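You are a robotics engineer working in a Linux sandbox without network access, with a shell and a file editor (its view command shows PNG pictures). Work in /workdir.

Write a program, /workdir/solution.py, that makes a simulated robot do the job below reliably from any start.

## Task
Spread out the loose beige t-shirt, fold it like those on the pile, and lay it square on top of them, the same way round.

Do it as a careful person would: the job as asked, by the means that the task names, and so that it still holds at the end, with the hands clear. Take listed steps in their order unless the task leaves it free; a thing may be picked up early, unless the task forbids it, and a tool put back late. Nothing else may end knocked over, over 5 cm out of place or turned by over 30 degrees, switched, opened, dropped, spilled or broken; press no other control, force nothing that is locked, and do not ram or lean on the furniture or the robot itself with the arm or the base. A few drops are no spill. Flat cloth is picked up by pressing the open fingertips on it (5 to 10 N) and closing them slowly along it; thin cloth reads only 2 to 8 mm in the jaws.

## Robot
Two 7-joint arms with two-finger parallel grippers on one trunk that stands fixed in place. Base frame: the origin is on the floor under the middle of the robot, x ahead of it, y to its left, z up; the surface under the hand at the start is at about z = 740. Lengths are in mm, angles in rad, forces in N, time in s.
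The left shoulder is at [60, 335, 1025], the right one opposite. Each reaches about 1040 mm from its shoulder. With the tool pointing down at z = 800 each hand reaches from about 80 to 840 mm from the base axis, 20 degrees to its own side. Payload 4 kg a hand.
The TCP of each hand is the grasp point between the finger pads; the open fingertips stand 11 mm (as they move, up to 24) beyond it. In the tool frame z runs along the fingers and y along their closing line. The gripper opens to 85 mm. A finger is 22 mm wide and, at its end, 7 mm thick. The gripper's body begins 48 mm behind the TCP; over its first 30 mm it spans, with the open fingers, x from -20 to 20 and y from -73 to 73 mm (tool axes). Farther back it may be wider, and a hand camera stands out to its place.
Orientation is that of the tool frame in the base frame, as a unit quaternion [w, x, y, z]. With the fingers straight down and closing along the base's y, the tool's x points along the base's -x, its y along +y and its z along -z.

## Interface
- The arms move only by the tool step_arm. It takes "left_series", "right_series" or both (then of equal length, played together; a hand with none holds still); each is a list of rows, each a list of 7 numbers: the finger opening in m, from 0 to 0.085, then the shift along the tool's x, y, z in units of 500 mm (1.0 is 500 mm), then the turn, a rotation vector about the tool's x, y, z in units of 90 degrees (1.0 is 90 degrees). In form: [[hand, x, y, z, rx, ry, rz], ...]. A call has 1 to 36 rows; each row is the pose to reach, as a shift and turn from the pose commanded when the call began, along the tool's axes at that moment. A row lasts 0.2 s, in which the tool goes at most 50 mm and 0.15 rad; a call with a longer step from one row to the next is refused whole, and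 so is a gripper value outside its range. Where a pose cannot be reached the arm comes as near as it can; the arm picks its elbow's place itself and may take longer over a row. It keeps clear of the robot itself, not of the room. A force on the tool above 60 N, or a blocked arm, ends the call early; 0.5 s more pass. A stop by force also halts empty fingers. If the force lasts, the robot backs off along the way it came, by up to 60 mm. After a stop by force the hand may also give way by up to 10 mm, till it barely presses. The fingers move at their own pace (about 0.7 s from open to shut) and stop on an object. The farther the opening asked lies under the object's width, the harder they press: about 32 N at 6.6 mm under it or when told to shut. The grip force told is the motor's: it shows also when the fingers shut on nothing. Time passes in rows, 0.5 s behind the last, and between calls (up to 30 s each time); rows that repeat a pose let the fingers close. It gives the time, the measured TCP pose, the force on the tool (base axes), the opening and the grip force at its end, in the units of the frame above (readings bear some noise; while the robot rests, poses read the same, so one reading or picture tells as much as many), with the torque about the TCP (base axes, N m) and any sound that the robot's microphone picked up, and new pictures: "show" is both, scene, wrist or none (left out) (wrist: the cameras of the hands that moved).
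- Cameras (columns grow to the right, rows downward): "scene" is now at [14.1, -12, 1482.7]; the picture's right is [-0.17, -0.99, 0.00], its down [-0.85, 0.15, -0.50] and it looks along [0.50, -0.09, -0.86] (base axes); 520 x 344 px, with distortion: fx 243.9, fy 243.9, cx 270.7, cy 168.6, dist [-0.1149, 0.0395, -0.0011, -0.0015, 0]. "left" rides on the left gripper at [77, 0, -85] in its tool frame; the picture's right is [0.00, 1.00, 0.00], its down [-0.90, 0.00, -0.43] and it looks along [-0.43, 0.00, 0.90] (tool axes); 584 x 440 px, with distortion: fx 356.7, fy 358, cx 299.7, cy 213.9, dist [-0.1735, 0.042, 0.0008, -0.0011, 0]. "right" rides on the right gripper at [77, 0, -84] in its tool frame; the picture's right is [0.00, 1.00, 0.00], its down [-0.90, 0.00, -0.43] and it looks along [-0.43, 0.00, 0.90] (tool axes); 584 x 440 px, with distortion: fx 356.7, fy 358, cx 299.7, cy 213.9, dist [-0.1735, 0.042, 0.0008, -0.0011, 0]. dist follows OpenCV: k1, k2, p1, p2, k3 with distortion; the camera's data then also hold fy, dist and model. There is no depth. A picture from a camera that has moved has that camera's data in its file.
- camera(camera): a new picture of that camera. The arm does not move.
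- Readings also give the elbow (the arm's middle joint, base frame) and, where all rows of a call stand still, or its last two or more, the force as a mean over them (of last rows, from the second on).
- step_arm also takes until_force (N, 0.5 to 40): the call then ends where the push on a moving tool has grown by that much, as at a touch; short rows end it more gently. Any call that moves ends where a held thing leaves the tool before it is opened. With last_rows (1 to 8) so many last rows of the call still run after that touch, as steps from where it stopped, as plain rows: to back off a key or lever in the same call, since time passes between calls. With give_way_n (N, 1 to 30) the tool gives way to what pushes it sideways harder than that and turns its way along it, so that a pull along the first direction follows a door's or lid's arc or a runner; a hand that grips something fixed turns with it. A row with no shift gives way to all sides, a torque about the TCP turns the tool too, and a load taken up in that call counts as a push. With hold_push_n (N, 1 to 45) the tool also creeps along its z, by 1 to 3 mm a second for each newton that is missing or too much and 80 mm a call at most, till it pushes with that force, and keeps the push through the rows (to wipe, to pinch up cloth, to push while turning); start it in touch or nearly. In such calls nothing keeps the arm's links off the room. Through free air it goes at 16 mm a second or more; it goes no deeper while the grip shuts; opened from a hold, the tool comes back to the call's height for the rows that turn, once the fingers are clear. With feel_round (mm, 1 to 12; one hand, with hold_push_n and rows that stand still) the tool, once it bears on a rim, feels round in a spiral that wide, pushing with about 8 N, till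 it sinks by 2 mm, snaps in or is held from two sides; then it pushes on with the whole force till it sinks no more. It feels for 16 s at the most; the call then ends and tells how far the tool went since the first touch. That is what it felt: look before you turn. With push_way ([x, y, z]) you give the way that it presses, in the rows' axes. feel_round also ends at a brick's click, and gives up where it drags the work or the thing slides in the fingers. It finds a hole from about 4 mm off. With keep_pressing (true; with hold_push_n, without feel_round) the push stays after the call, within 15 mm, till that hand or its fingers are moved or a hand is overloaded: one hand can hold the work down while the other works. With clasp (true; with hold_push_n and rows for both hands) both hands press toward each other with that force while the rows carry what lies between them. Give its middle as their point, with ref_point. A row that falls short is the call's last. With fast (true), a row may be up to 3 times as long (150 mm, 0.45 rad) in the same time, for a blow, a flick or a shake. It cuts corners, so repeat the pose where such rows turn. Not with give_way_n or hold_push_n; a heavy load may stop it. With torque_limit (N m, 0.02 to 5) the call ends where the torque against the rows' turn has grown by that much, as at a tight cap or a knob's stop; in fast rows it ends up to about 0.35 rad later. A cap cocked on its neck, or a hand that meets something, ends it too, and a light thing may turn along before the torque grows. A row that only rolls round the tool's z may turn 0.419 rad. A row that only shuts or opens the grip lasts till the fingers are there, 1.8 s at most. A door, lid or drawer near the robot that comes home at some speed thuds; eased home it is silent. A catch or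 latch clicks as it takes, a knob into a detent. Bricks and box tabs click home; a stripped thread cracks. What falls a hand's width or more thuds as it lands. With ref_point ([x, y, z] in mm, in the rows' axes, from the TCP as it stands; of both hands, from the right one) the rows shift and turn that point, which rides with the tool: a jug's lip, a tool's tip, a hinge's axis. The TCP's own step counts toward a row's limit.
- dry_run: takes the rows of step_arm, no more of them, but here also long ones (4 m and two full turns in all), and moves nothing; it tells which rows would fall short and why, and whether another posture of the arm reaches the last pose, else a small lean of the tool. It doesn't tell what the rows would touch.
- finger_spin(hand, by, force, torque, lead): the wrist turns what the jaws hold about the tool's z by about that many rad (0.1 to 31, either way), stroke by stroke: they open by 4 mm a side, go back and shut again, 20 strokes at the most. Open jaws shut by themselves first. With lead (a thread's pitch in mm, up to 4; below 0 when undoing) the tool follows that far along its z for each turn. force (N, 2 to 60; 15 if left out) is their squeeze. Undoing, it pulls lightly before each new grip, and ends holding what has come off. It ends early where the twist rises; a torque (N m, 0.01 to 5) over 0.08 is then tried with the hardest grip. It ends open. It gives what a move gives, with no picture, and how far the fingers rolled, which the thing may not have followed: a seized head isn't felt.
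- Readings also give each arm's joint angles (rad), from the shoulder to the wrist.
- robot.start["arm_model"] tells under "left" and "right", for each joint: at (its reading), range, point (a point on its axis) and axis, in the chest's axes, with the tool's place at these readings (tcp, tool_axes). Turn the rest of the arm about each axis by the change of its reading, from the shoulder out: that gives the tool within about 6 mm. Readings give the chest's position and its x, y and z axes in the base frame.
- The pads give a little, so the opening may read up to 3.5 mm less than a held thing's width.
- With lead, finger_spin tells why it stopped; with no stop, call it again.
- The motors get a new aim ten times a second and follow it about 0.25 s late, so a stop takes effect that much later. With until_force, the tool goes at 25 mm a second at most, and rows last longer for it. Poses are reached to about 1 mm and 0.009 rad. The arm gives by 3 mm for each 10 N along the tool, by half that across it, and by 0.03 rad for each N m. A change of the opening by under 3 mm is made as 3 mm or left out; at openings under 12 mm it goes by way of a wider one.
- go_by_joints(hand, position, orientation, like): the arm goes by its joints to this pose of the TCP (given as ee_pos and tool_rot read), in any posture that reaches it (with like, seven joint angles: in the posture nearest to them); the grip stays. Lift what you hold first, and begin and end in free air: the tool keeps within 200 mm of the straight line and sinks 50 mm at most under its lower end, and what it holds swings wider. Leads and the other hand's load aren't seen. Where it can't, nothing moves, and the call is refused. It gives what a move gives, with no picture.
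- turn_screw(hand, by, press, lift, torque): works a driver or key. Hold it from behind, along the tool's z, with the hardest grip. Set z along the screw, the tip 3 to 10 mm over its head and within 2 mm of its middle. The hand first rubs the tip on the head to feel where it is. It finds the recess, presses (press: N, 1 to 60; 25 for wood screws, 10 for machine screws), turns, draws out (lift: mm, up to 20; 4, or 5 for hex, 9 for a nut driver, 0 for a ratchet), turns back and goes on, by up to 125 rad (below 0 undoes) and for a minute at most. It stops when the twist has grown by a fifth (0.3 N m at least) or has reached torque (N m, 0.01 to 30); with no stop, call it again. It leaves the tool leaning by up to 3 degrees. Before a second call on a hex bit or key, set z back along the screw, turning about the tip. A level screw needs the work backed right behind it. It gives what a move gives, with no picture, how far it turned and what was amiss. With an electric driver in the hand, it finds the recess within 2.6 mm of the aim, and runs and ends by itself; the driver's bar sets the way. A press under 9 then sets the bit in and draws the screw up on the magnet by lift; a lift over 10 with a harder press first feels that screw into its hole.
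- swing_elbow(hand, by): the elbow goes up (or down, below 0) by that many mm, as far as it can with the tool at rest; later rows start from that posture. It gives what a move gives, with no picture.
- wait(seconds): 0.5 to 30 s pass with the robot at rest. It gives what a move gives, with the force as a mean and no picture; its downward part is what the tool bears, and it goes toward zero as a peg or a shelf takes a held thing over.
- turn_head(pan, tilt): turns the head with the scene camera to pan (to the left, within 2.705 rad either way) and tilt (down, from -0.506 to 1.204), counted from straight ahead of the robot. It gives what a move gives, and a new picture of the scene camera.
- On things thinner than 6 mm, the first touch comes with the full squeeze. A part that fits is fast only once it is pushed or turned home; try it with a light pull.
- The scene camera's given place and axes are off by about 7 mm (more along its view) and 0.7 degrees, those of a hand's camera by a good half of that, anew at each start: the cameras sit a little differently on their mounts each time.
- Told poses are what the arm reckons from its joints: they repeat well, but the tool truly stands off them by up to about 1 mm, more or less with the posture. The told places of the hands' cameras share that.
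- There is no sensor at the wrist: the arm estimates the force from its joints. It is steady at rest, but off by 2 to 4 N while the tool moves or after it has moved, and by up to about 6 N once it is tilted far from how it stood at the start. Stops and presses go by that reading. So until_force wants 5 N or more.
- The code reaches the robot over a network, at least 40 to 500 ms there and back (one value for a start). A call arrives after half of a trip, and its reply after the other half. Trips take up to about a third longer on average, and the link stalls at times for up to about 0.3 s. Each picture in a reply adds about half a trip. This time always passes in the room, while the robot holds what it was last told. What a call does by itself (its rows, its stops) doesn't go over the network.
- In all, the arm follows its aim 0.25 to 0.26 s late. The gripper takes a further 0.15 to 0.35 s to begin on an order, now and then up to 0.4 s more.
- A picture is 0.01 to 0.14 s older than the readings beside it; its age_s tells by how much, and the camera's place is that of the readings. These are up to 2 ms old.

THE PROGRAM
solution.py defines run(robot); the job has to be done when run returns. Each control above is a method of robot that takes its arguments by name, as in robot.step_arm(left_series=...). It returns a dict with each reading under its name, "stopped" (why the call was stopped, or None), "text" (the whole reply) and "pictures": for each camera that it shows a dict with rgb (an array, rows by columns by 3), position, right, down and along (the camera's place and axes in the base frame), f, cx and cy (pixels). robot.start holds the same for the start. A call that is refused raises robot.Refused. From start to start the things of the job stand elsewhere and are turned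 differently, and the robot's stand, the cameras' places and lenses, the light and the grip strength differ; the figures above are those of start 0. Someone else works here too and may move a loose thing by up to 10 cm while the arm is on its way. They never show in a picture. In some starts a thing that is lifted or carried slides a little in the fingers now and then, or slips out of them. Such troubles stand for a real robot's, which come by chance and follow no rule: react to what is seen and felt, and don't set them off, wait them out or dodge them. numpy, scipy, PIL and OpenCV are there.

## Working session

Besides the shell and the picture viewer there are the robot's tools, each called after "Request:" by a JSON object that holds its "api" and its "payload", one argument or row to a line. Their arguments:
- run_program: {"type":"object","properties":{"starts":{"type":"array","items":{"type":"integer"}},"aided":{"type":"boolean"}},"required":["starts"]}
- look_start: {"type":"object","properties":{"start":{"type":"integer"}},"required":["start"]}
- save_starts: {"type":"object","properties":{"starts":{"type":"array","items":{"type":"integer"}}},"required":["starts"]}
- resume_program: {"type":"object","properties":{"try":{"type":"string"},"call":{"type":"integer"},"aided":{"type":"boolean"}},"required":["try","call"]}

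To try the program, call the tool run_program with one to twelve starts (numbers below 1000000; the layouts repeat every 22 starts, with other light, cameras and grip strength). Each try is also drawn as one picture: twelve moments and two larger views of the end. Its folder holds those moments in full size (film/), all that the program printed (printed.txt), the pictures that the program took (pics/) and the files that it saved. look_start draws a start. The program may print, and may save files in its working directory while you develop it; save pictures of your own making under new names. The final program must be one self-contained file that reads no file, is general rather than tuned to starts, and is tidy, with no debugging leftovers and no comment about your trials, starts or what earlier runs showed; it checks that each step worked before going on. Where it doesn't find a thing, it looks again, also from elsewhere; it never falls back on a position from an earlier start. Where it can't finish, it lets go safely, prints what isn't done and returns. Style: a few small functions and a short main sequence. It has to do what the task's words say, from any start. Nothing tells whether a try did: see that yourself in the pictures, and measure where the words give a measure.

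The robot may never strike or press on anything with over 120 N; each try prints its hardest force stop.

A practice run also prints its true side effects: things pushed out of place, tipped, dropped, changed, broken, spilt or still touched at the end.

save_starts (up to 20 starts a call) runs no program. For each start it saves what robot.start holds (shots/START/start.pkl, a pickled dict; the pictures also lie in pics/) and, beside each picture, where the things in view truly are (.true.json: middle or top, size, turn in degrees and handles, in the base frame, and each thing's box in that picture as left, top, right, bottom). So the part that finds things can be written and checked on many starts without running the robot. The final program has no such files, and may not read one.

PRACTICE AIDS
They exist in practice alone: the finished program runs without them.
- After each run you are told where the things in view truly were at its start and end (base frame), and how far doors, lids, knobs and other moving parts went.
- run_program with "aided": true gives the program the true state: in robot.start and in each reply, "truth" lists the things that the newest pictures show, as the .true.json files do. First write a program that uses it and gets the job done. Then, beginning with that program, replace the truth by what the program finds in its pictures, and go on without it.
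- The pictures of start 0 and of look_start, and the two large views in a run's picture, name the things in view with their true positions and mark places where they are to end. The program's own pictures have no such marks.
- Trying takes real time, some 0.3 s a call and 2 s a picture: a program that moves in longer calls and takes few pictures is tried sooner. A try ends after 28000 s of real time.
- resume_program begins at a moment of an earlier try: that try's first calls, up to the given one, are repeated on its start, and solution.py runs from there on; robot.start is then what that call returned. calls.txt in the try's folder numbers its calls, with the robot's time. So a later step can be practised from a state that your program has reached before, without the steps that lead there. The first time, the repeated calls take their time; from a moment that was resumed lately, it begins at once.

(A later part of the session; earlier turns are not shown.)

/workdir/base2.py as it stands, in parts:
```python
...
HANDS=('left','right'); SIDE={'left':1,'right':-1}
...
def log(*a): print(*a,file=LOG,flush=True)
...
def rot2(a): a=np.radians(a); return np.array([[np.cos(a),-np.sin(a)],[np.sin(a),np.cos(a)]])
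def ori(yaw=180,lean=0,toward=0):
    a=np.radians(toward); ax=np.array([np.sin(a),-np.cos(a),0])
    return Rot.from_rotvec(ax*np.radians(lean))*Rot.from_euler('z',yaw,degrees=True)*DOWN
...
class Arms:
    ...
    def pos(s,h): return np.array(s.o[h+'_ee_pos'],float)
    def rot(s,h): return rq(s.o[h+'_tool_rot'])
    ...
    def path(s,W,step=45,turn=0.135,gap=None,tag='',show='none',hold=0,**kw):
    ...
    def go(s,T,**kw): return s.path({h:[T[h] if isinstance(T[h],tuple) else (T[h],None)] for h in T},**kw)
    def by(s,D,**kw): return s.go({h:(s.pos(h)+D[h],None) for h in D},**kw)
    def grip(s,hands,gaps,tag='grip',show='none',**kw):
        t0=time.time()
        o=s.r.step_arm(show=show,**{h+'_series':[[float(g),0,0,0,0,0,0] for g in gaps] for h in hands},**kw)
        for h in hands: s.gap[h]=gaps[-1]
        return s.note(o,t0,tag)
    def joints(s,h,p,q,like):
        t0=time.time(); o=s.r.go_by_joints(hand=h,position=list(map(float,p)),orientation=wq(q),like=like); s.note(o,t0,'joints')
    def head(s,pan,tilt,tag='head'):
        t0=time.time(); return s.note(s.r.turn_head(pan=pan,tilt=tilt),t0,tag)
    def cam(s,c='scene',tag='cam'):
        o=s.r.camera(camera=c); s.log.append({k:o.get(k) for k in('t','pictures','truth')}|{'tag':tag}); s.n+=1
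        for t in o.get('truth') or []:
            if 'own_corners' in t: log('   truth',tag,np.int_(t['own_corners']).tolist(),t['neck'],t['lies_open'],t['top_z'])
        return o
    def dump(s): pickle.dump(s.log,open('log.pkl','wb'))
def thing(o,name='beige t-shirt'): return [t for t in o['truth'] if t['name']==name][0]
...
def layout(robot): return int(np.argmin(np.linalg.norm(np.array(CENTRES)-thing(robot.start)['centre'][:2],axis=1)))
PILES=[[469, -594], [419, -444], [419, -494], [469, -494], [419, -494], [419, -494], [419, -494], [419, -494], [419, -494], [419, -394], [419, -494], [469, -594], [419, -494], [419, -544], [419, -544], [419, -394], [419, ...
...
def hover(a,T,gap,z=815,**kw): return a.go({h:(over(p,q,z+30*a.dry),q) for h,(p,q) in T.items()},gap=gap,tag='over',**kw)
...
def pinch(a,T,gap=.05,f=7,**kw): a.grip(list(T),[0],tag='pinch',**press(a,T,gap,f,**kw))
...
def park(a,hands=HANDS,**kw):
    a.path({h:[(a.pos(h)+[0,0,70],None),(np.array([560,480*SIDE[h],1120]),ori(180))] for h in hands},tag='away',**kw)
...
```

```bash
cd /workdir; cut -c1-200 runs/017_start5/log.txt; python tg.py 17 peel,mid,half,look:right -50,700,-330,330 1.3 4
```

```text
[1] over t=177.8 real=4 l:[499, 76, 814] F[0, -1, 1] g50.1 j-1.9 r:[500, -131, 814] F[0, 0, -1] g49.7 j-2.0 
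[2] down t=179.5 real=6 l:[498, 76, 771] F[0, 0, 2] g50.1 j-1.9 r:[500, -131, 771] F[-1, 1, 0] g49.7 j-2.0 
[3] press t=181.0 real=12 l:[499, 76, 766] F[1, 0, 5] g50.1 j-1.9 r:[500, -130, 764] F[-3, 1, 8] g50.1 j-2.0 
[4] pinch t=186.6 real=52 l:[500, 75, 769] F[2, -1, 8] g4.4 j-1.9 r:[501, -130, 767] F[-1, 0, 9] g4.0 j-2.0 
[5] peel t=189.8 real=32 l:[750, 84, 1013] F[1, 0, 1] g4.0 j-1.8 r:[750, -141, 1012] F[0, 0, 0] g3.6 j-1.8 
[6] mid t=192.5 real=25 l:[529, 85, 938] F[2, -1, 1] g4.0 j-1.9 r:[532, -140, 937] F[0, 0, 1] g3.6 j-1.9 
[7] back t=194.9 real=28 l:[301, 85, 779] F[2, 2, 1] g4.0 j-2.1 r:[302, -141, 778] F[0, 1, 0] g4.0 j-2.2 
[8] grip t=196.3 real=13 l:[301, 85, 779] F[0, 2, 1] g30.0 j-2.1 r:[302, -142, 778] F[-1, 0, 0] g29.6 j-2.2 
[9] up t=197.5 real=9 l:[301, 84, 869] F[1, 1, 1] g30.0 j-2.2 r:[302, -141, 868] F[-1, 1, 0] g30.0 j-2.2 
[10] away t=202.0 real=4 l:[561, 478, 1122] F[0, 0, 0] g30.0 j0.2 r:[561, -480, 1119] F[-1, 1, 0] g30.0 j0.2 
   truth half [[597, 54, 757], [575, -84, 749], [509, 26, 754], [506, -58, 745]] [618.0, -6.0, 742.0] 0.29 792.0
[12] look t=204.9 real=4 l:[561, 478, 1122] F[0, 0, 1] g30.0 j0.2 r:[449, -28, 1130] F[0, 0, 0] g30.0 j-0.8 
```

View /workdir/pics/s.png

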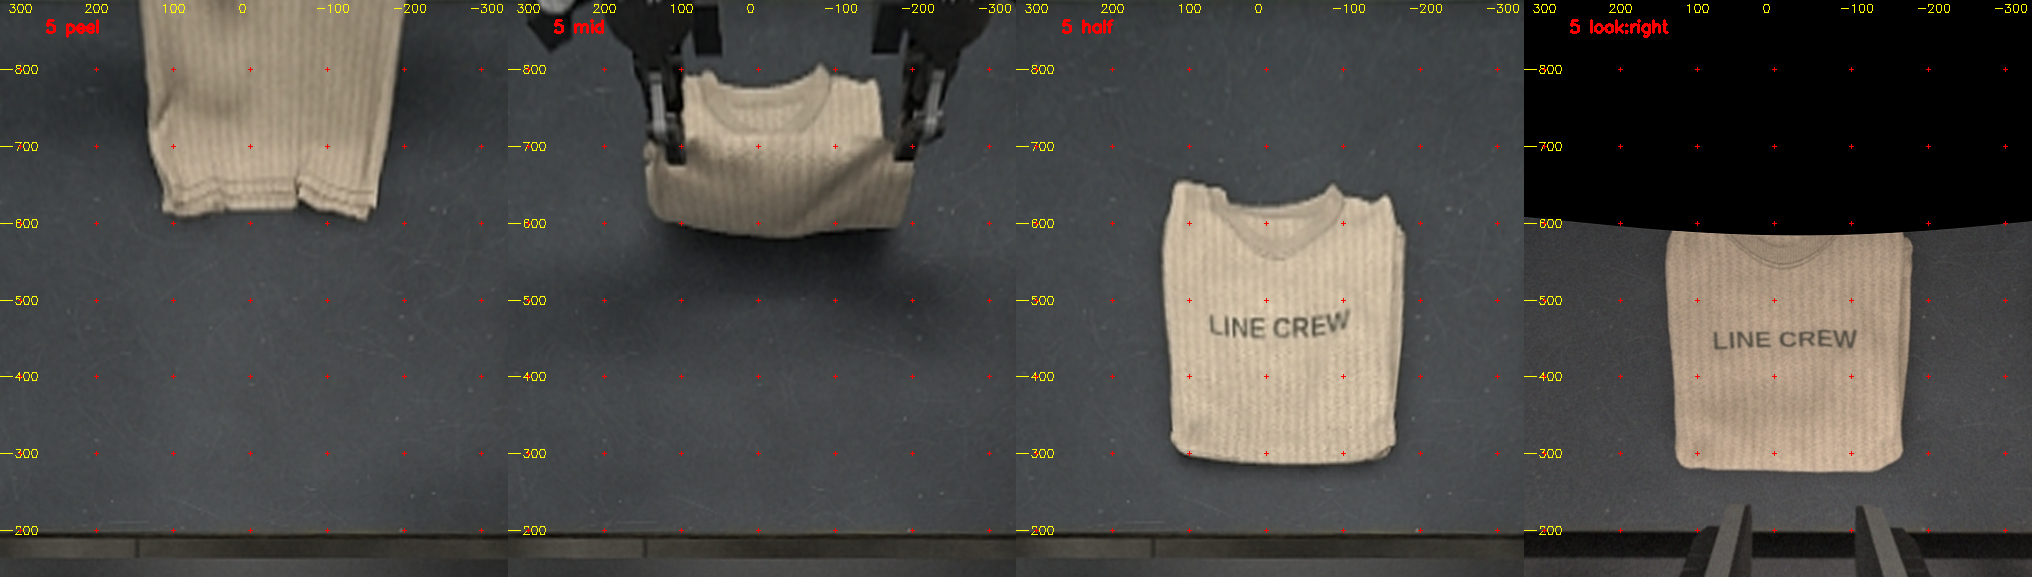

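View /workdir/runs/017_start5/film.png

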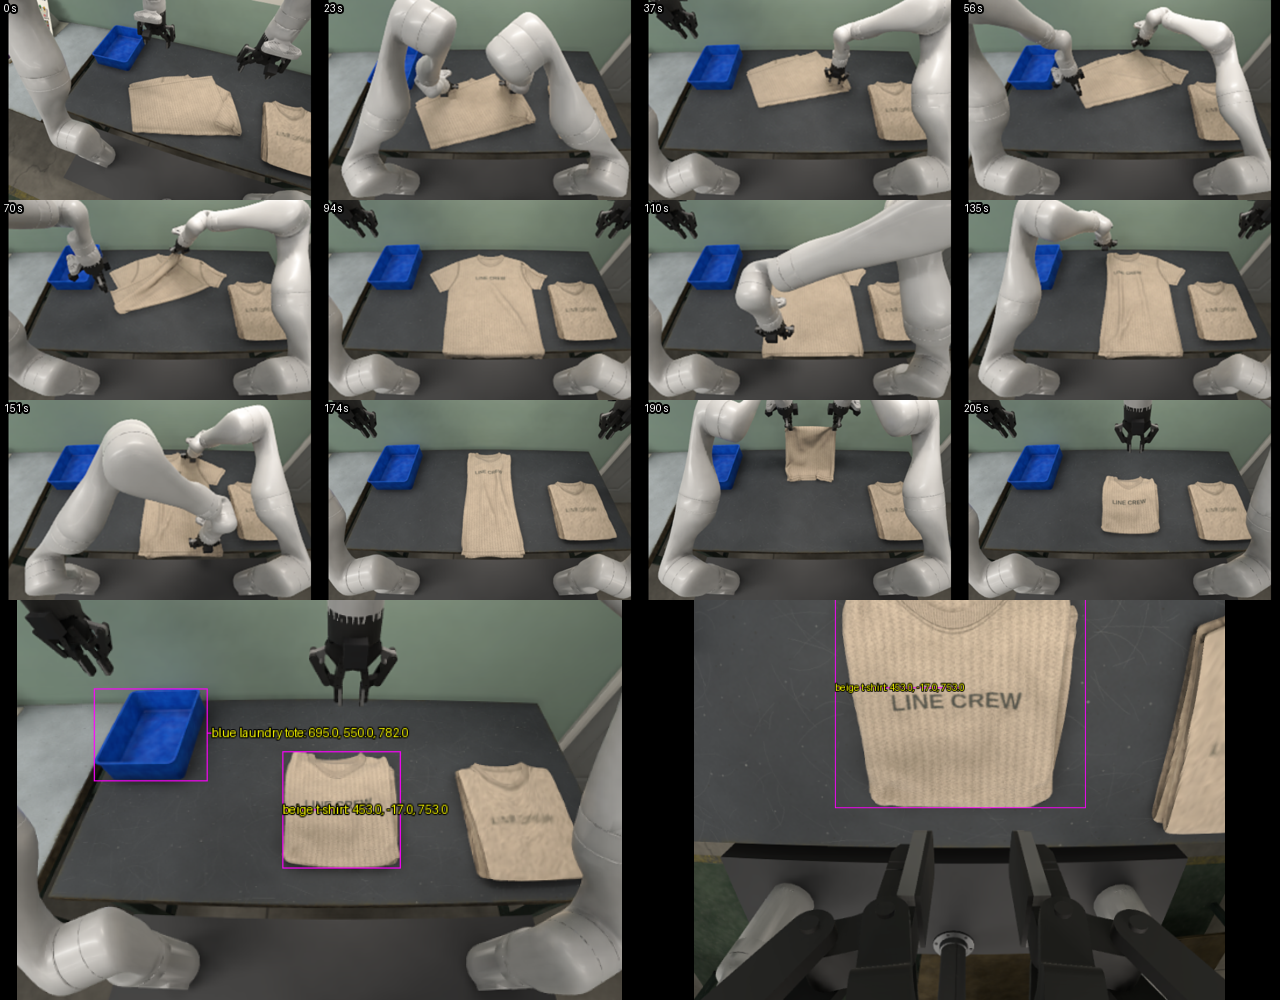

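```bash
cd /workdir; cat > e12.py <<'E'
DRY=False
def run(robot):
    a=Arms(robot); a.dry=DRY; up=30*DRY
    try:
        t=thing(robot.start); pile=np.array([419.,-494]); xe=pile[0]-229
        o=np.array(t['neck'][:2])+[0,-12]; th=0.5; F=lambda p:o+rot2(th)@np.array(p,float)
        c=F((-350,0)); T={h:(c+rot2(th)@[0,103*SIDE[h]],ori(180+90*SIDE[h]+th)) for h in HANDS}
        hover(a,T,.05); pinch(a,T)
        S={h:a.pos(h) for h in HANDS}; Q={h:a.rot(h) for h in HANDS}
        wp=lambda h,dx,z,w:(S[h]+[dx,w*SIDE[h],z],Q[h])
        back=xe+110-c[0]
        a.path({h:[wp(h,30,55,5),wp(h,250,240,8),wp(h,240,205,8),wp(h,30,160,8),wp(h,back+90,100,8),wp(h,back,10,8)] for h in HANDS},step=35,tag='back')
        a.grip(HANDS,[.03]); a.by({h:[0,0,90] for h in HANDS},tag='up'); park(a); t=thing(a.cam(tag='half'))
        xf=xe+98; xp=min(c[0] for c in t['own_corners'][:2])-18; yc=-17
        T={h:(np.array([xp,yc+135*SIDE[h]]),ori(180,30,0)) for h in HANDS}
        hover(a,T,.056,show='wrist'); pinch(a,T,.056)
        S={h:a.pos(h) for h in HANDS}; Q={h:a.rot(h) for h in HANDS}; L=xp-xf
        wp=lambda h,x,y,z:(np.array([x,y+S[h][1]-yc,z]),Q[h])
        a.path({h:[wp(h,xp-15,yc,810),wp(h,xp-L*.6,yc,760+L*.85),wp(h,xp-L*.7,yc,850+L)] for h in HANDS},tag='lift',step=30,show='both')
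        x0=pile[0]-186
        a.path({h:[wp(h,x0+20,pile[1],850+L)] for h in HANDS},tag='carry',step=30,hold=4,show='scene')
        a.path({h:[wp(h,x0+20,pile[1],790+L),wp(h,x0+L*.5,pile[1],790+L*.7),wp(h,x0+L-15,pile[1],865)] for h in HANDS},tag='lay',step=25,show='both')
        a.path({h:[wp(h,x0+L,pile[1],815)] for h in HANDS},tag='lay',step=25,show='both')
        a.grip(HANDS,[.035]); a.by({h:[0,0,100] for h in HANDS},tag='up'); park(a,['left']); park(a,['right']); a.cam(tag='end')
        a.go({'right':([pile[0]+130,pile[1],1190],ori(180))},tag='look',show='wrist')
    except RuntimeError as e: log('ABORT',e)
    finally: a.dump()
E
cat base2.py e12.py > solution.py
```

```text
(no output)
```

Request:
{"api": "resume_program", "payload": {
  "try": "016_start5",
  "call": 63,
  "aided": true
}}

```text
start 5: the program ran to its end; ended at 237 s after 23 calls; force stops 0; side effects: none; picture: runs/018_start5/film.png
truly, at the start (base frame, mm): beige t-shirt middle [422.0, 51.0, 745.0], its own corners (two of the hem, then the upper outer ends) [[431.0, 385.0, 748.0], [670.0, -50.0, 742.0], [390.0, -114.0, 752.0], [477.0, 374.0, 741.0]], the middle of its top edge [612.0, 13.0, 742.0], 54% lying open
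truly, at the end (base frame, mm): beige t-shirt middle [405.0, -499.0, 792.0], its own corners (two of the hem, then the upper outer ends) [[533.0, -432.0, 786.0], [521.0, -568.0, 787.0], [452.0, -456.0, 797.0], [460.0, -538.0, 786.0]], the middle of its top edge [581.0, -488.0, 781.0], 30% lying open; blue laundry tote middle [695.0, 550.0, 782.0], turned 0.0 degrees; folded beige t-shirt middle [419.0, -494.0, 769.0], turned -89.0 degrees
```

```bash
cd /workdir; cut -c1-200 runs/018_start5/log.txt; python tg.py 18 half,lift,lift:left,carry,lay:scene:0,lay:right:0,lay:scene:1,lay:right:1,end,look:right raw 1.15 4
```

```text
[1] over t=177.7 real=2 l:[484, 81, 814] F[1, -2, 1] g50.1 j-1.9 r:[484, -127, 814] F[0, 0, -1] g49.7 j-2.0 
[2] down t=179.3 real=4 l:[483, 80, 770] F[0, 0, 0] g50.1 j-1.9 r:[485, -125, 771] F[-1, 1, 0] g49.7 j-2.0 
[3] press t=180.7 real=7 l:[484, 80, 765] F[1, 2, 8] g50.1 j-1.9 r:[486, -125, 764] F[-2, 0, 7] g50.1 j-2.0 
[4] pinch t=186.3 real=37 l:[484, 80, 769] F[1, -1, 7] g5.2 j-1.9 r:[486, -125, 768] F[-1, 0, 7] g4.4 j-2.0 
[5] back t=192.6 real=47 l:[300, 88, 777] F[3, -1, 3] g5.2 j-2.1 r:[301, -134, 775] F[-1, 1, 2] g4.8 j-2.2 
[6] grip t=194.0 real=10 l:[299, 88, 776] F[2, 0, 1] g30.0 j-2.1 r:[301, -134, 775] F[-1, 1, 2] g29.6 j-2.2 
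[7] up t=195.0 real=6 l:[300, 88, 867] F[2, 1, 0] g30.4 j-2.2 r:[301, -134, 865] F[-1, 0, -1] g29.6 j-2.2 
[8] away t=198.7 real=3 l:[560, 480, 1120] F[1, -1, 1] g30.4 j0.2 r:[560, -479, 1120] F[-1, 1, 0] g29.6 j0.2 
   truth half [[580, 54, 748], [576, -83, 748], [521, 34, 756], [529, -67, 755]] [635.0, -6.0, 742.0] 0.29 777.0
[10] over t=201.8 real=3 l:[557, 118, 813] F[2, 1, 2] g56.4 j-1.3 r:[556, -153, 813] F[2, -1, -1] g56.8 j-1.2 
[11] down t=203.6 real=10 l:[554, 119, 773] F[0, 0, 4] g56.4 j-1.3 r:[554, -151, 772] F[1, -1, 2] g56.8 j-1.2 
[12] press t=205.0 real=11 l:[555, 117, 771] F[1, -1, 8] g56.8 j-1.3 r:[554, -150, 768] F[-1, 0, 7] g57.2 j-1.2 
[13] pinch t=210.6 real=64 l:[555, 114, 773] F[-1, -3, 9] g4.0 j-1.3 r:[555, -145, 771] F[-1, 5, 9] g6.4 j-1.2 
[14] lift t=214.2 real=39 l:[369, 114, 1115] F[2, -2, 2] g4.0 j-1.1 r:[370, -144, 1116] F[0, 3, -1] g6.4 j-1.1 
[15] carry t=219.2 real=38 l:[254, -363, 1116] F[2, 2, 0] g4.0 j-1.4 r:[251, -622, 1120] F[0, 1, -2] g6.4 j-0.1 
[16] lay t=223.1 real=37 l:[488, -363, 865] F[0, -1, 0] g4.0 j-1.3 r:[488, -622, 864] F[0, 3, -1] g6.4 j-0.4 
[17] lay t=224.7 real=17 l:[504, -362, 816] F[0, -1, 2] g4.0 j-1.3 r:[503, -621, 816] F[-2, 1, 1] g6.4 j-0.4 
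[18] grip t=226.3 real=15 l:[503, -361, 815] F[1, 1, 1] g34.8 j-1.3 r:[502, -622, 815] F[0, -1, 1] g35.2 j-0.4 
[19] up t=227.7 real=9 l:[504, -361, 916] F[1, 1, 1] g34.8 j-1.3 r:[502, -622, 916] F[0, -1, -2] g35.2 j-0.4 
[20] away t=232.5 real=3 l:[560, 480, 1118] F[0, 0, 2] g34.8 j0.3 r:[502, -622, 915] F[0, 0, 0] g35.2 j-0.4 
[21] away t=235.5 real=2 l:[559, 480, 1117] F[-1, 0, 2] g34.8 j0.3 r:[561, -481, 1120] F[0, 0, 1] g35.2 j-0.2 
   truth end [[533, -432, 786], [521, -568, 787], [452, -456, 797], [460, -538, 786]] [581.0, -488.0, 781.0] 0.3 815.0
[23] look t=236.9 real=2 l:[559, 480, 1118] F[0, 0, 2] g34.8 j0.3 r:[549, -494, 1190] F[-1, 0, -1] g35.2 j0.0 
```

View /workdir/pics/s.png

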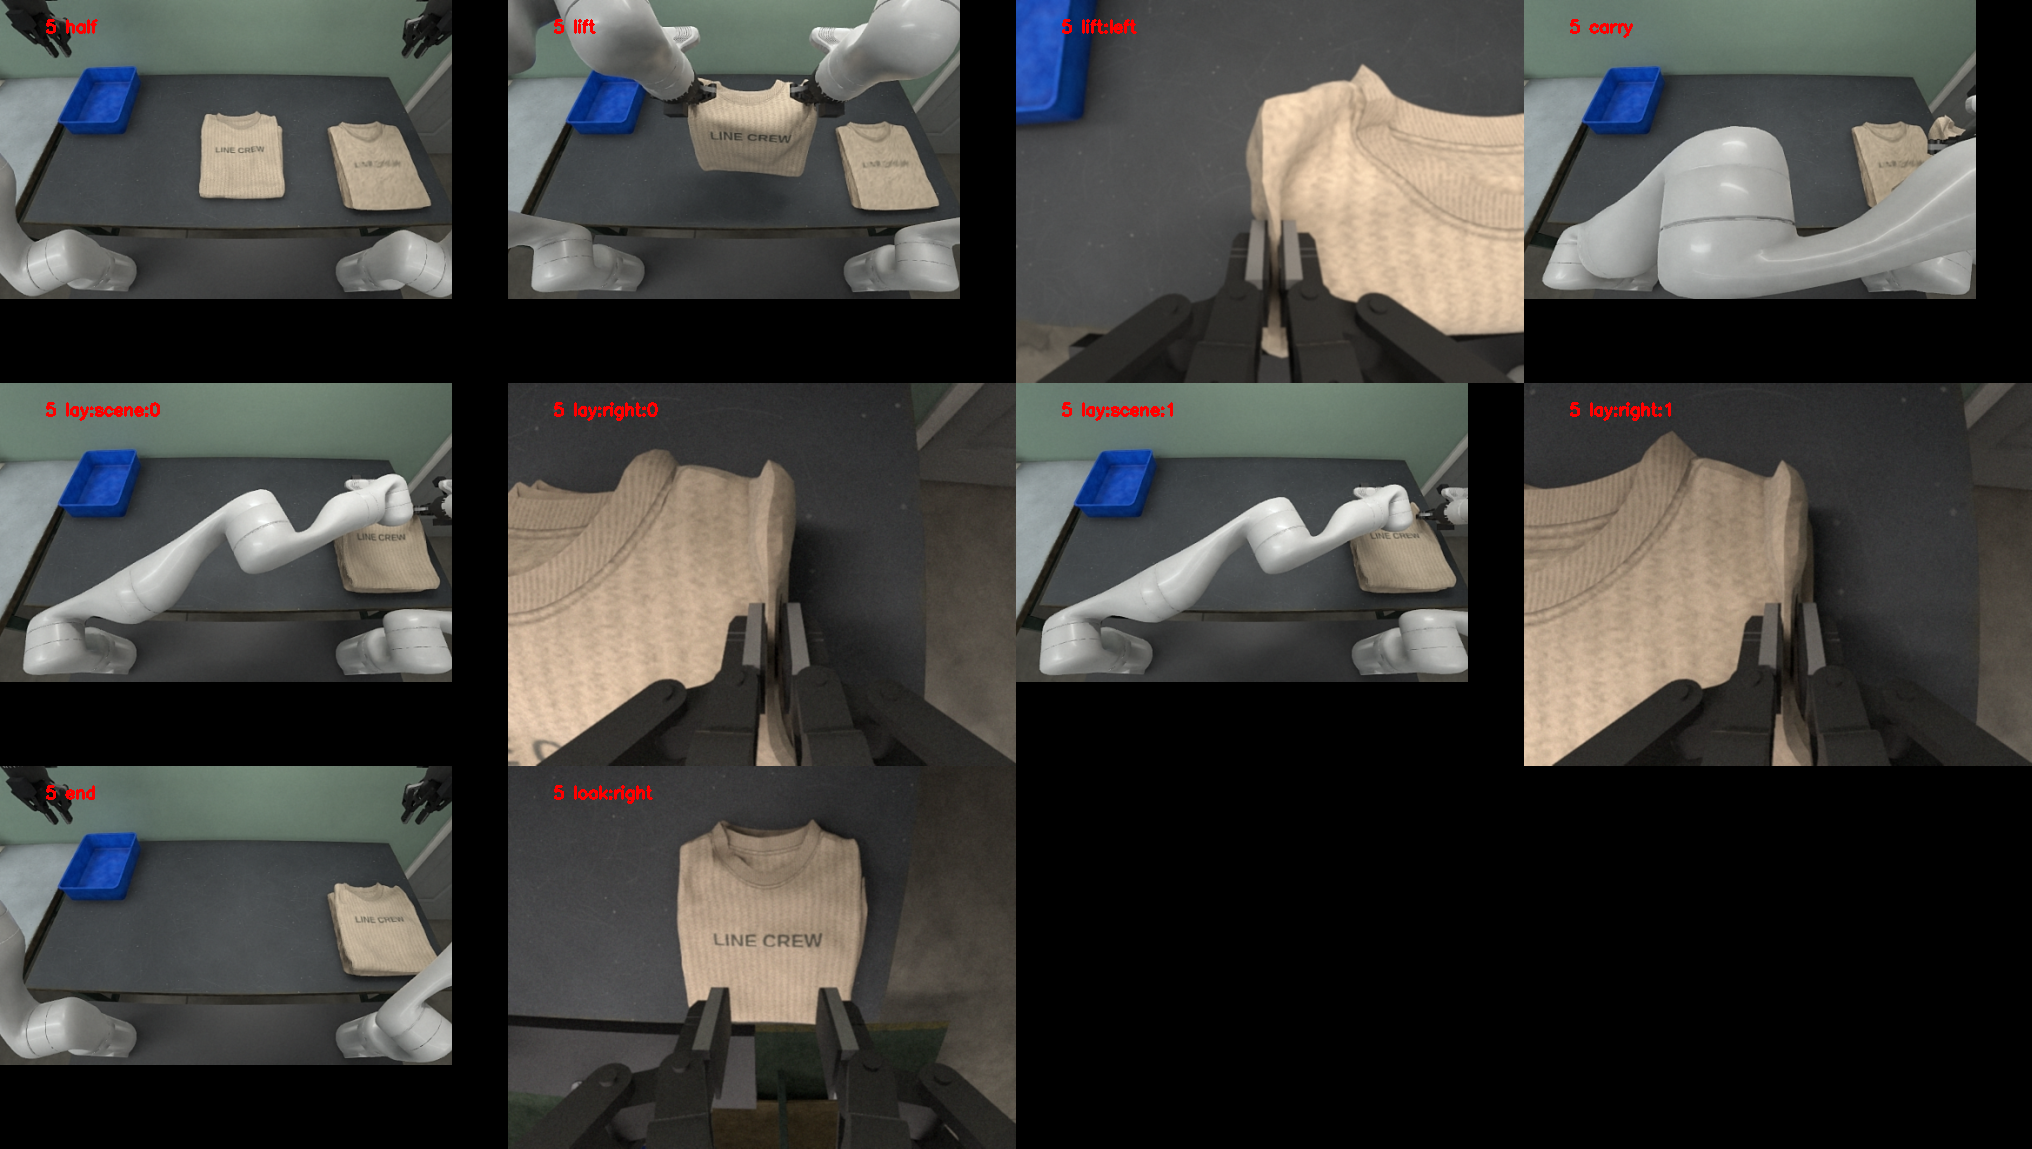

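```bash
cd /workdir; python tg.py 18 half,end,look:right p-240,240,-200,200 0.8 3; python - <<'E'
import pickle
L=pickle.load(open('runs/018_start5/log.pkl','rb'))
for l in L:
    if l['tag'] in('half','end'): print(l['truth'][0])
E
```

```text
{'name': 'beige t-shirt', 'centre': [457.0, -17.0, 752.0], 'corners': [[295.0, 119.0, 752.0], [293.0, -148.0, 752.0], [630.0, -148.0, 755.0], [619.0, 121.0, 769.0]], 'top_z': 777.0, 'own_corners': [[580.0, 54.0, 748.0], [576.0, -83.0, 748.0], [521.0, 34.0, 756.0], [529.0, -67.0, 755.0]], 'lies_open': 0.29, 'neck': [635.0, -6.0, 742.0]}
{'name': 'beige t-shirt', 'centre': [405.0, -499.0, 792.0], 'corners': [[241.0, -633.0, 797.0], [578.0, -623.0, 787.0], [572.0, -365.0, 807.0], [258.0, -353.0, 797.0]], 'top_z': 815.0, 'own_corners': [[533.0, -432.0, 786.0], [521.0, -568.0, 787.0], [452.0, -456.0, 797.0], [460.0, -538.0, 786.0]], 'lies_open': 0.3, 'neck': [581.0, -488.0, 781.0]}
```

View /workdir/pics/s.png

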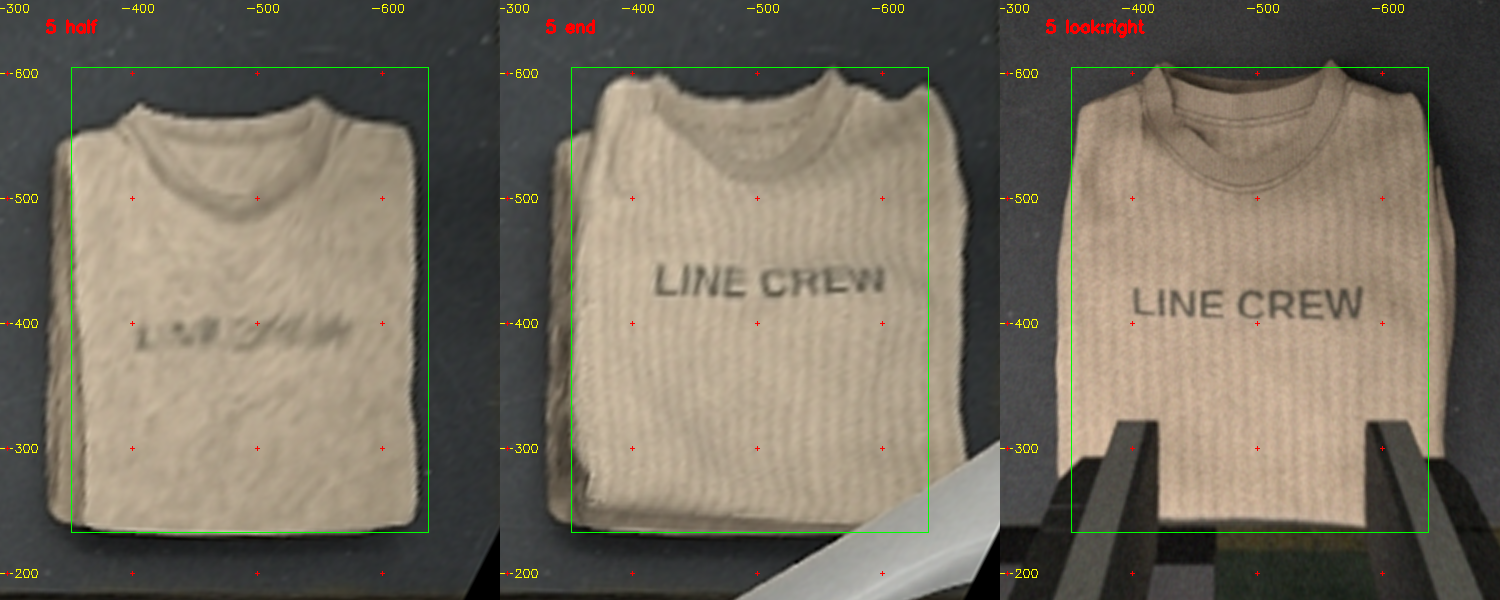

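```bash
cd /workdir; cat > e13.py <<'E'
def run(robot):
    a=Arms(robot)
    try:
        t=thing(robot.start); k=layout(robot); pile=np.array(PILES[k],float); c=np.array(t['centre'][:2])
        for h in HANDS: a.joints(h,[560,480*SIDE[h],1120],ori(180),[0,0.6,0,1.4,0,1.1,0])
        a.head(0,1.0)
        a.go({'right':([pile[0]+60,pile[1],1200],ori(180))},gap=0,tag='pile',show='wrist')
        a.go({h:([c[0]+130,c[1]+40+190*SIDE[h],1080],ori(180)) for h in HANDS},gap=0,tag='A',show='wrist')
        a.go({h:([c[0]-40,c[1]+40+190*SIDE[h],1080],ori(180)) for h in HANDS},gap=0,tag='C',show='wrist')
        a.go({h:([c[0],c[1]+40+190*SIDE[h],1080],ori(180+90*SIDE[h])) for h in HANDS},gap=0,tag='B',show='wrist')
    except RuntimeError as e: log('ABORT',e)
    finally: a.dump()
E
cat base2.py e13.py > solution.py; grep -h -B2 ABORT runs/016_start{0,11}/log.txt | cut -c1-420
```

```text
[65] pinch t=190.9 real=41 l:[534, 1, 765] F[-2, 3, 8] g0.0 j1.6 r:[548, -220, 768] F[2, 0, 6] g5.9 j-2.2 
[66] lift t=192.2 real=26 l:[565, 1, 833] F[0, 0, 0] g0.0 j1.5 r:[568, -221, 832] F[-1, 0, -3] g5.9 j-2.1 stopped in row 3 (left hand): the held thing left the tool; the commanded pose is now the measured one
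ABORT lift
--
[59] grip t=169.8 real=28 l:[286, -279, 769] F[2, 0, 1] g24.8 j-1.4 r:[857, -249, 770] F[1, 0, 3] g24.8 j-0.8 
[60] up t=170.6 real=8 l:[286, -279, 769] F[2, 1, 1] g24.8 j-1.4 r:[857, -249, 770] F[1, 0, 3] g24.8 j-0.8 stopped in row 1 (left hand): the arm was blocked (arm near the other arm); the commanded pose is now the measured one stops so far: 1
ABORT up
```

Request:
{"api": "run_program", "payload": {
  "starts": [34,35,36,37,38,39,40,41,42,43],
  "aided": true
}}

```text
start 34: the program ran to its end; ended at 29 s after 7 calls; force stops 0; side effects: none; picture: runs/019_start34/film.png
truly, at the start (base frame, mm): beige t-shirt middle [475.0, 16.0, 745.0], its own corners (two of the hem, then the upper outer ends) [[498.0, 350.0, 748.0], [719.0, -95.0, 742.0], [436.0, -146.0, 752.0], [543.0, 337.0, 741.0]], the middle of its top edge [663.0, -29.0, 742.0], 54% lying open; folded beige t-shirt middle [419.0, -494.0, 769.0], turned -89.0 degrees; folded beige t-shirt middle [436.0, -489.0, 749.0], turned -91.0 degrees
truly, at the end (base frame, mm): beige t-shirt middle [475.0, 16.0, 745.0], its own corners (two of the hem, then the upper outer ends) [[498.0, 350.0, 748.0], [719.0, -95.0, 742.0], [436.0, -146.0, 752.0], [543.0, 337.0, 741.0]], the middle of its top edge [663.0, -29.0, 742.0], 54% lying open

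start 35: the program ran to its end; ended at 24 s after 7 calls; force stops 0; side effects: none; picture: runs/019_start35/film.png
truly, at the start (base frame, mm): beige t-shirt middle [508.0, -30.0, 745.0], its own corners (two of the hem, then the upper outer ends) [[510.0, 305.0, 748.0], [758.0, -125.0, 742.0], [480.0, -194.0, 752.0], [556.0, 295.0, 741.0]], the middle of its top edge [699.0, -63.0, 742.0], 54% lying open; folded beige t-shirt middle [419.0, -544.0, 769.0], turned -89.0 degrees; folded beige t-shirt middle [436.0, -539.0, 749.0], turned -91.0 degrees
truly, at the end (base frame, mm): beige t-shirt middle [508.0, -30.0, 745.0], its own corners (two of the hem, then the upper outer ends) [[510.0, 305.0, 748.0], [758.0, -125.0, 742.0], [480.0, -194.0, 752.0], [556.0, 295.0, 741.0]], the middle of its top edge [699.0, -63.0, 742.0], 54% lying open

start 36: the program ran to its end; ended at 26 s after 7 calls; force stops 0; side effects: none; picture: runs/019_start36/film.png
truly, at the start (base frame, mm): beige t-shirt middle [476.0, -42.0, 745.0], its own corners (two of the hem, then the upper outer ends) [[471.0, 292.0, 748.0], [728.0, -133.0, 742.0], [451.0, -207.0, 752.0], [517.0, 283.0, 741.0]], the middle of its top edge [667.0, -72.0, 742.0], 54% lying open; folded beige t-shirt middle [419.0, -544.0, 769.0], turned -89.0 degrees; folded beige t-shirt middle [436.0, -539.0, 749.0], turned -91.0 degrees
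truly, at the end (base frame, mm): beige t-shirt middle [476.0, -42.0, 745.0], its own corners (two of the hem, then the upper outer ends) [[471.0, 292.0, 748.0], [728.0, -133.0, 742.0], [451.0, -207.0, 752.0], [517.0, 283.0, 741.0]], the middle of its top edge [667.0, -72.0, 742.0], 54% lying open

start 37: the program ran to its end; ended at 30 s after 7 calls; force stops 0; side effects: none; picture: runs/019_start37/film.png
truly, at the start (base frame, mm): beige t-shirt middle [480.0, 132.0, 745.0], its own corners (two of the hem, then the upper outer ends) [[422.0, 461.0, 748.0], [744.0, 84.0, 742.0], [483.0, -35.0, 752.0], [468.0, 460.0, 741.0]], the middle of its top edge [674.0, 134.0, 742.0], 54% lying open; folded beige t-shirt middle [419.0, -394.0, 769.0], turned -89.0 degrees; folded beige t-shirt middle [436.0, -389.0, 749.0], turned -91.0 degrees; blue laundry tote middle [695.0, 650.0, 782.0], turned 0.0 degrees
truly, at the end (base frame, mm): beige t-shirt middle [480.0, 132.0, 745.0], its own corners (two of the hem, then the upper outer ends) [[422.0, 461.0, 748.0], [744.0, 84.0, 742.0], [483.0, -35.0, 752.0], [468.0, 460.0, 741.0]], the middle of its top edge [674.0, 134.0, 742.0], 54% lying open

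start 38: the program ran to its end; ended at 27 s after 7 calls; force stops 0; side effects: none; picture: runs/019_start38/film.png
truly, at the start (base frame, mm): beige t-shirt middle [432.0, 19.0, 745.0], its own corners (two of the hem, then the upper outer ends) [[444.0, 353.0, 748.0], [679.0, -84.0, 742.0], [398.0, -145.0, 752.0], [489.0, 341.0, 741.0]], the middle of its top edge [621.0, -20.0, 742.0], 54% lying open; folded beige t-shirt middle [419.0, -494.0, 769.0], turned -89.0 degrees; folded beige t-shirt middle [436.0, -489.0, 749.0], turned -91.0 degrees; blue laundry tote middle [695.0, 550.0, 782.0], turned 0.0 degrees
truly, at the end (base frame, mm): beige t-shirt middle [432.0, 19.0, 745.0], its own corners (two of the hem, then the upper outer ends) [[444.0, 353.0, 748.0], [679.0, -84.0, 742.0], [398.0, -145.0, 752.0], [489.0, 341.0, 741.0]], the middle of its top edge [621.0, -20.0, 742.0], 54% lying open

start 39: the program ran to its end; ended at 26 s after 7 calls; force stops 0; side effects: none; picture: runs/019_start39/film.png
truly, at the start (base frame, mm): beige t-shirt middle [500.0, 26.0, 745.0], its own corners (two of the hem, then the upper outer ends) [[517.0, 360.0, 748.0], [746.0, -80.0, 742.0], [465.0, -137.0, 752.0], [562.0, 348.0, 741.0]], the middle of its top edge [689.0, -16.0, 742.0], 54% lying open; folded beige t-shirt middle [419.0, -494.0, 769.0], turned -89.0 degrees
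truly, at the end (base frame, mm): beige t-shirt middle [500.0, 26.0, 745.0], its own corners (two of the hem, then the upper outer ends) [[517.0, 360.0, 748.0], [746.0, -80.0, 742.0], [465.0, -137.0, 752.0], [562.0, 348.0, 741.0]], the middle of its top edge [689.0, -16.0, 742.0], 54% lying open

start 40: the program ran to its end; ended at 27 s after 7 calls; force stops 0; side effects: none; picture: runs/019_start40/film.png
truly, at the start (base frame, mm): beige t-shirt middle [490.0, -95.0, 745.0], its own corners (two of the hem, then the upper outer ends) [[515.0, 238.0, 748.0], [733.0, -208.0, 742.0], [450.0, -258.0, 752.0], [560.0, 225.0, 741.0]], the middle of its top edge [678.0, -142.0, 742.0], 54% lying open; folded beige t-shirt middle [469.0, -594.0, 769.0], turned -89.0 degrees; folded beige t-shirt middle [486.0, -589.0, 749.0], turned -91.0 degrees
truly, at the end (base frame, mm): beige t-shirt middle [490.0, -95.0, 745.0], its own corners (two of the hem, then the upper outer ends) [[515.0, 238.0, 748.0], [733.0, -208.0, 742.0], [450.0, -258.0, 752.0], [560.0, 225.0, 741.0]], the middle of its top edge [678.0, -142.0, 742.0], 54% lying open

start 41: the program ran to its end; ended at 28 s after 7 calls; force stops 0; side effects: none; picture: runs/019_start41/film.png
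truly, at the start (base frame, mm): beige t-shirt middle [446.0, 62.0, 745.0], its own corners (two of the hem, then the upper outer ends) [[457.0, 396.0, 748.0], [693.0, -40.0, 742.0], [413.0, -102.0, 752.0], [502.0, 385.0, 741.0]], the middle of its top edge [635.0, 23.0, 742.0], 54% lying open; folded beige t-shirt middle [419.0, -494.0, 769.0], turned -89.0 degrees; folded beige t-shirt middle [436.0, -489.0, 749.0], turned -91.0 degrees
truly, at the end (base frame, mm): beige t-shirt middle [446.0, 62.0, 745.0], its own corners (two of the hem, then the upper outer ends) [[457.0, 396.0, 748.0], [693.0, -40.0, 742.0], [413.0, -102.0, 752.0], [502.0, 385.0, 741.0]], the middle of its top edge [635.0, 23.0, 742.0], 54% lying open

start 42: the program ran to its end; ended at 25 s after 7 calls; force stops 0; side effects: none; picture: runs/019_start42/film.png
truly, at the start (base frame, mm): beige t-shirt middle [491.0, -41.0, 745.0], its own corners (two of the hem, then the upper outer ends) [[486.0, 293.0, 748.0], [743.0, -131.0, 742.0], [466.0, -206.0, 752.0], [532.0, 284.0, 741.0]], the middle of its top edge [682.0, -70.0, 742.0], 54% lying open; folded beige t-shirt middle [419.0, -544.0, 769.0], turned -89.0 degrees; folded beige t-shirt middle [436.0, -539.0, 749.0], turned -91.0 degrees
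truly, at the end (base frame, mm): beige t-shirt middle [491.0, -41.0, 745.0], its own corners (two of the hem, then the upper outer ends) [[486.0, 293.0, 748.0], [743.0, -131.0, 742.0], [466.0, -206.0, 752.0], [532.0, 284.0, 741.0]], the middle of its top edge [682.0, -70.0, 742.0], 54% lying open

start 43: the program ran to its end; ended at 27 s after 7 calls; force stops 0; side effects: none; picture: runs/019_start43/film.png
truly, at the start (base frame, mm): beige t-shirt middle [448.0, 27.0, 745.0], its own corners (two of the hem, then the upper outer ends) [[490.0, 359.0, 748.0], [685.0, -98.0, 742.0], [400.0, -133.0, 752.0], [534.0, 343.0, 741.0]], the middle of its top edge [633.0, -29.0, 742.0], 54% lying open; folded beige t-shirt middle [419.0, -494.0, 769.0], turned -89.0 degrees; folded beige t-shirt middle [436.0, -489.0, 749.0], turned -91.0 degrees
truly, at the end (base frame, mm): beige t-shirt middle [448.0, 27.0, 745.0], its own corners (two of the hem, then the upper outer ends) [[490.0, 359.0, 748.0], [685.0, -98.0, 742.0], [400.0, -133.0, 752.0], [534.0, 343.0, 741.0]], the middle of its top edge [633.0, -29.0, 742.0], 54% lying open
```

```bash
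cd /workdir; grep -l ABORT runs/019*/log.txt; python tg.py 19 head,pile:right,A:left,C:right,B:left,B:right raw 1.7 6 34,37,40
```

```text
(no output)
```

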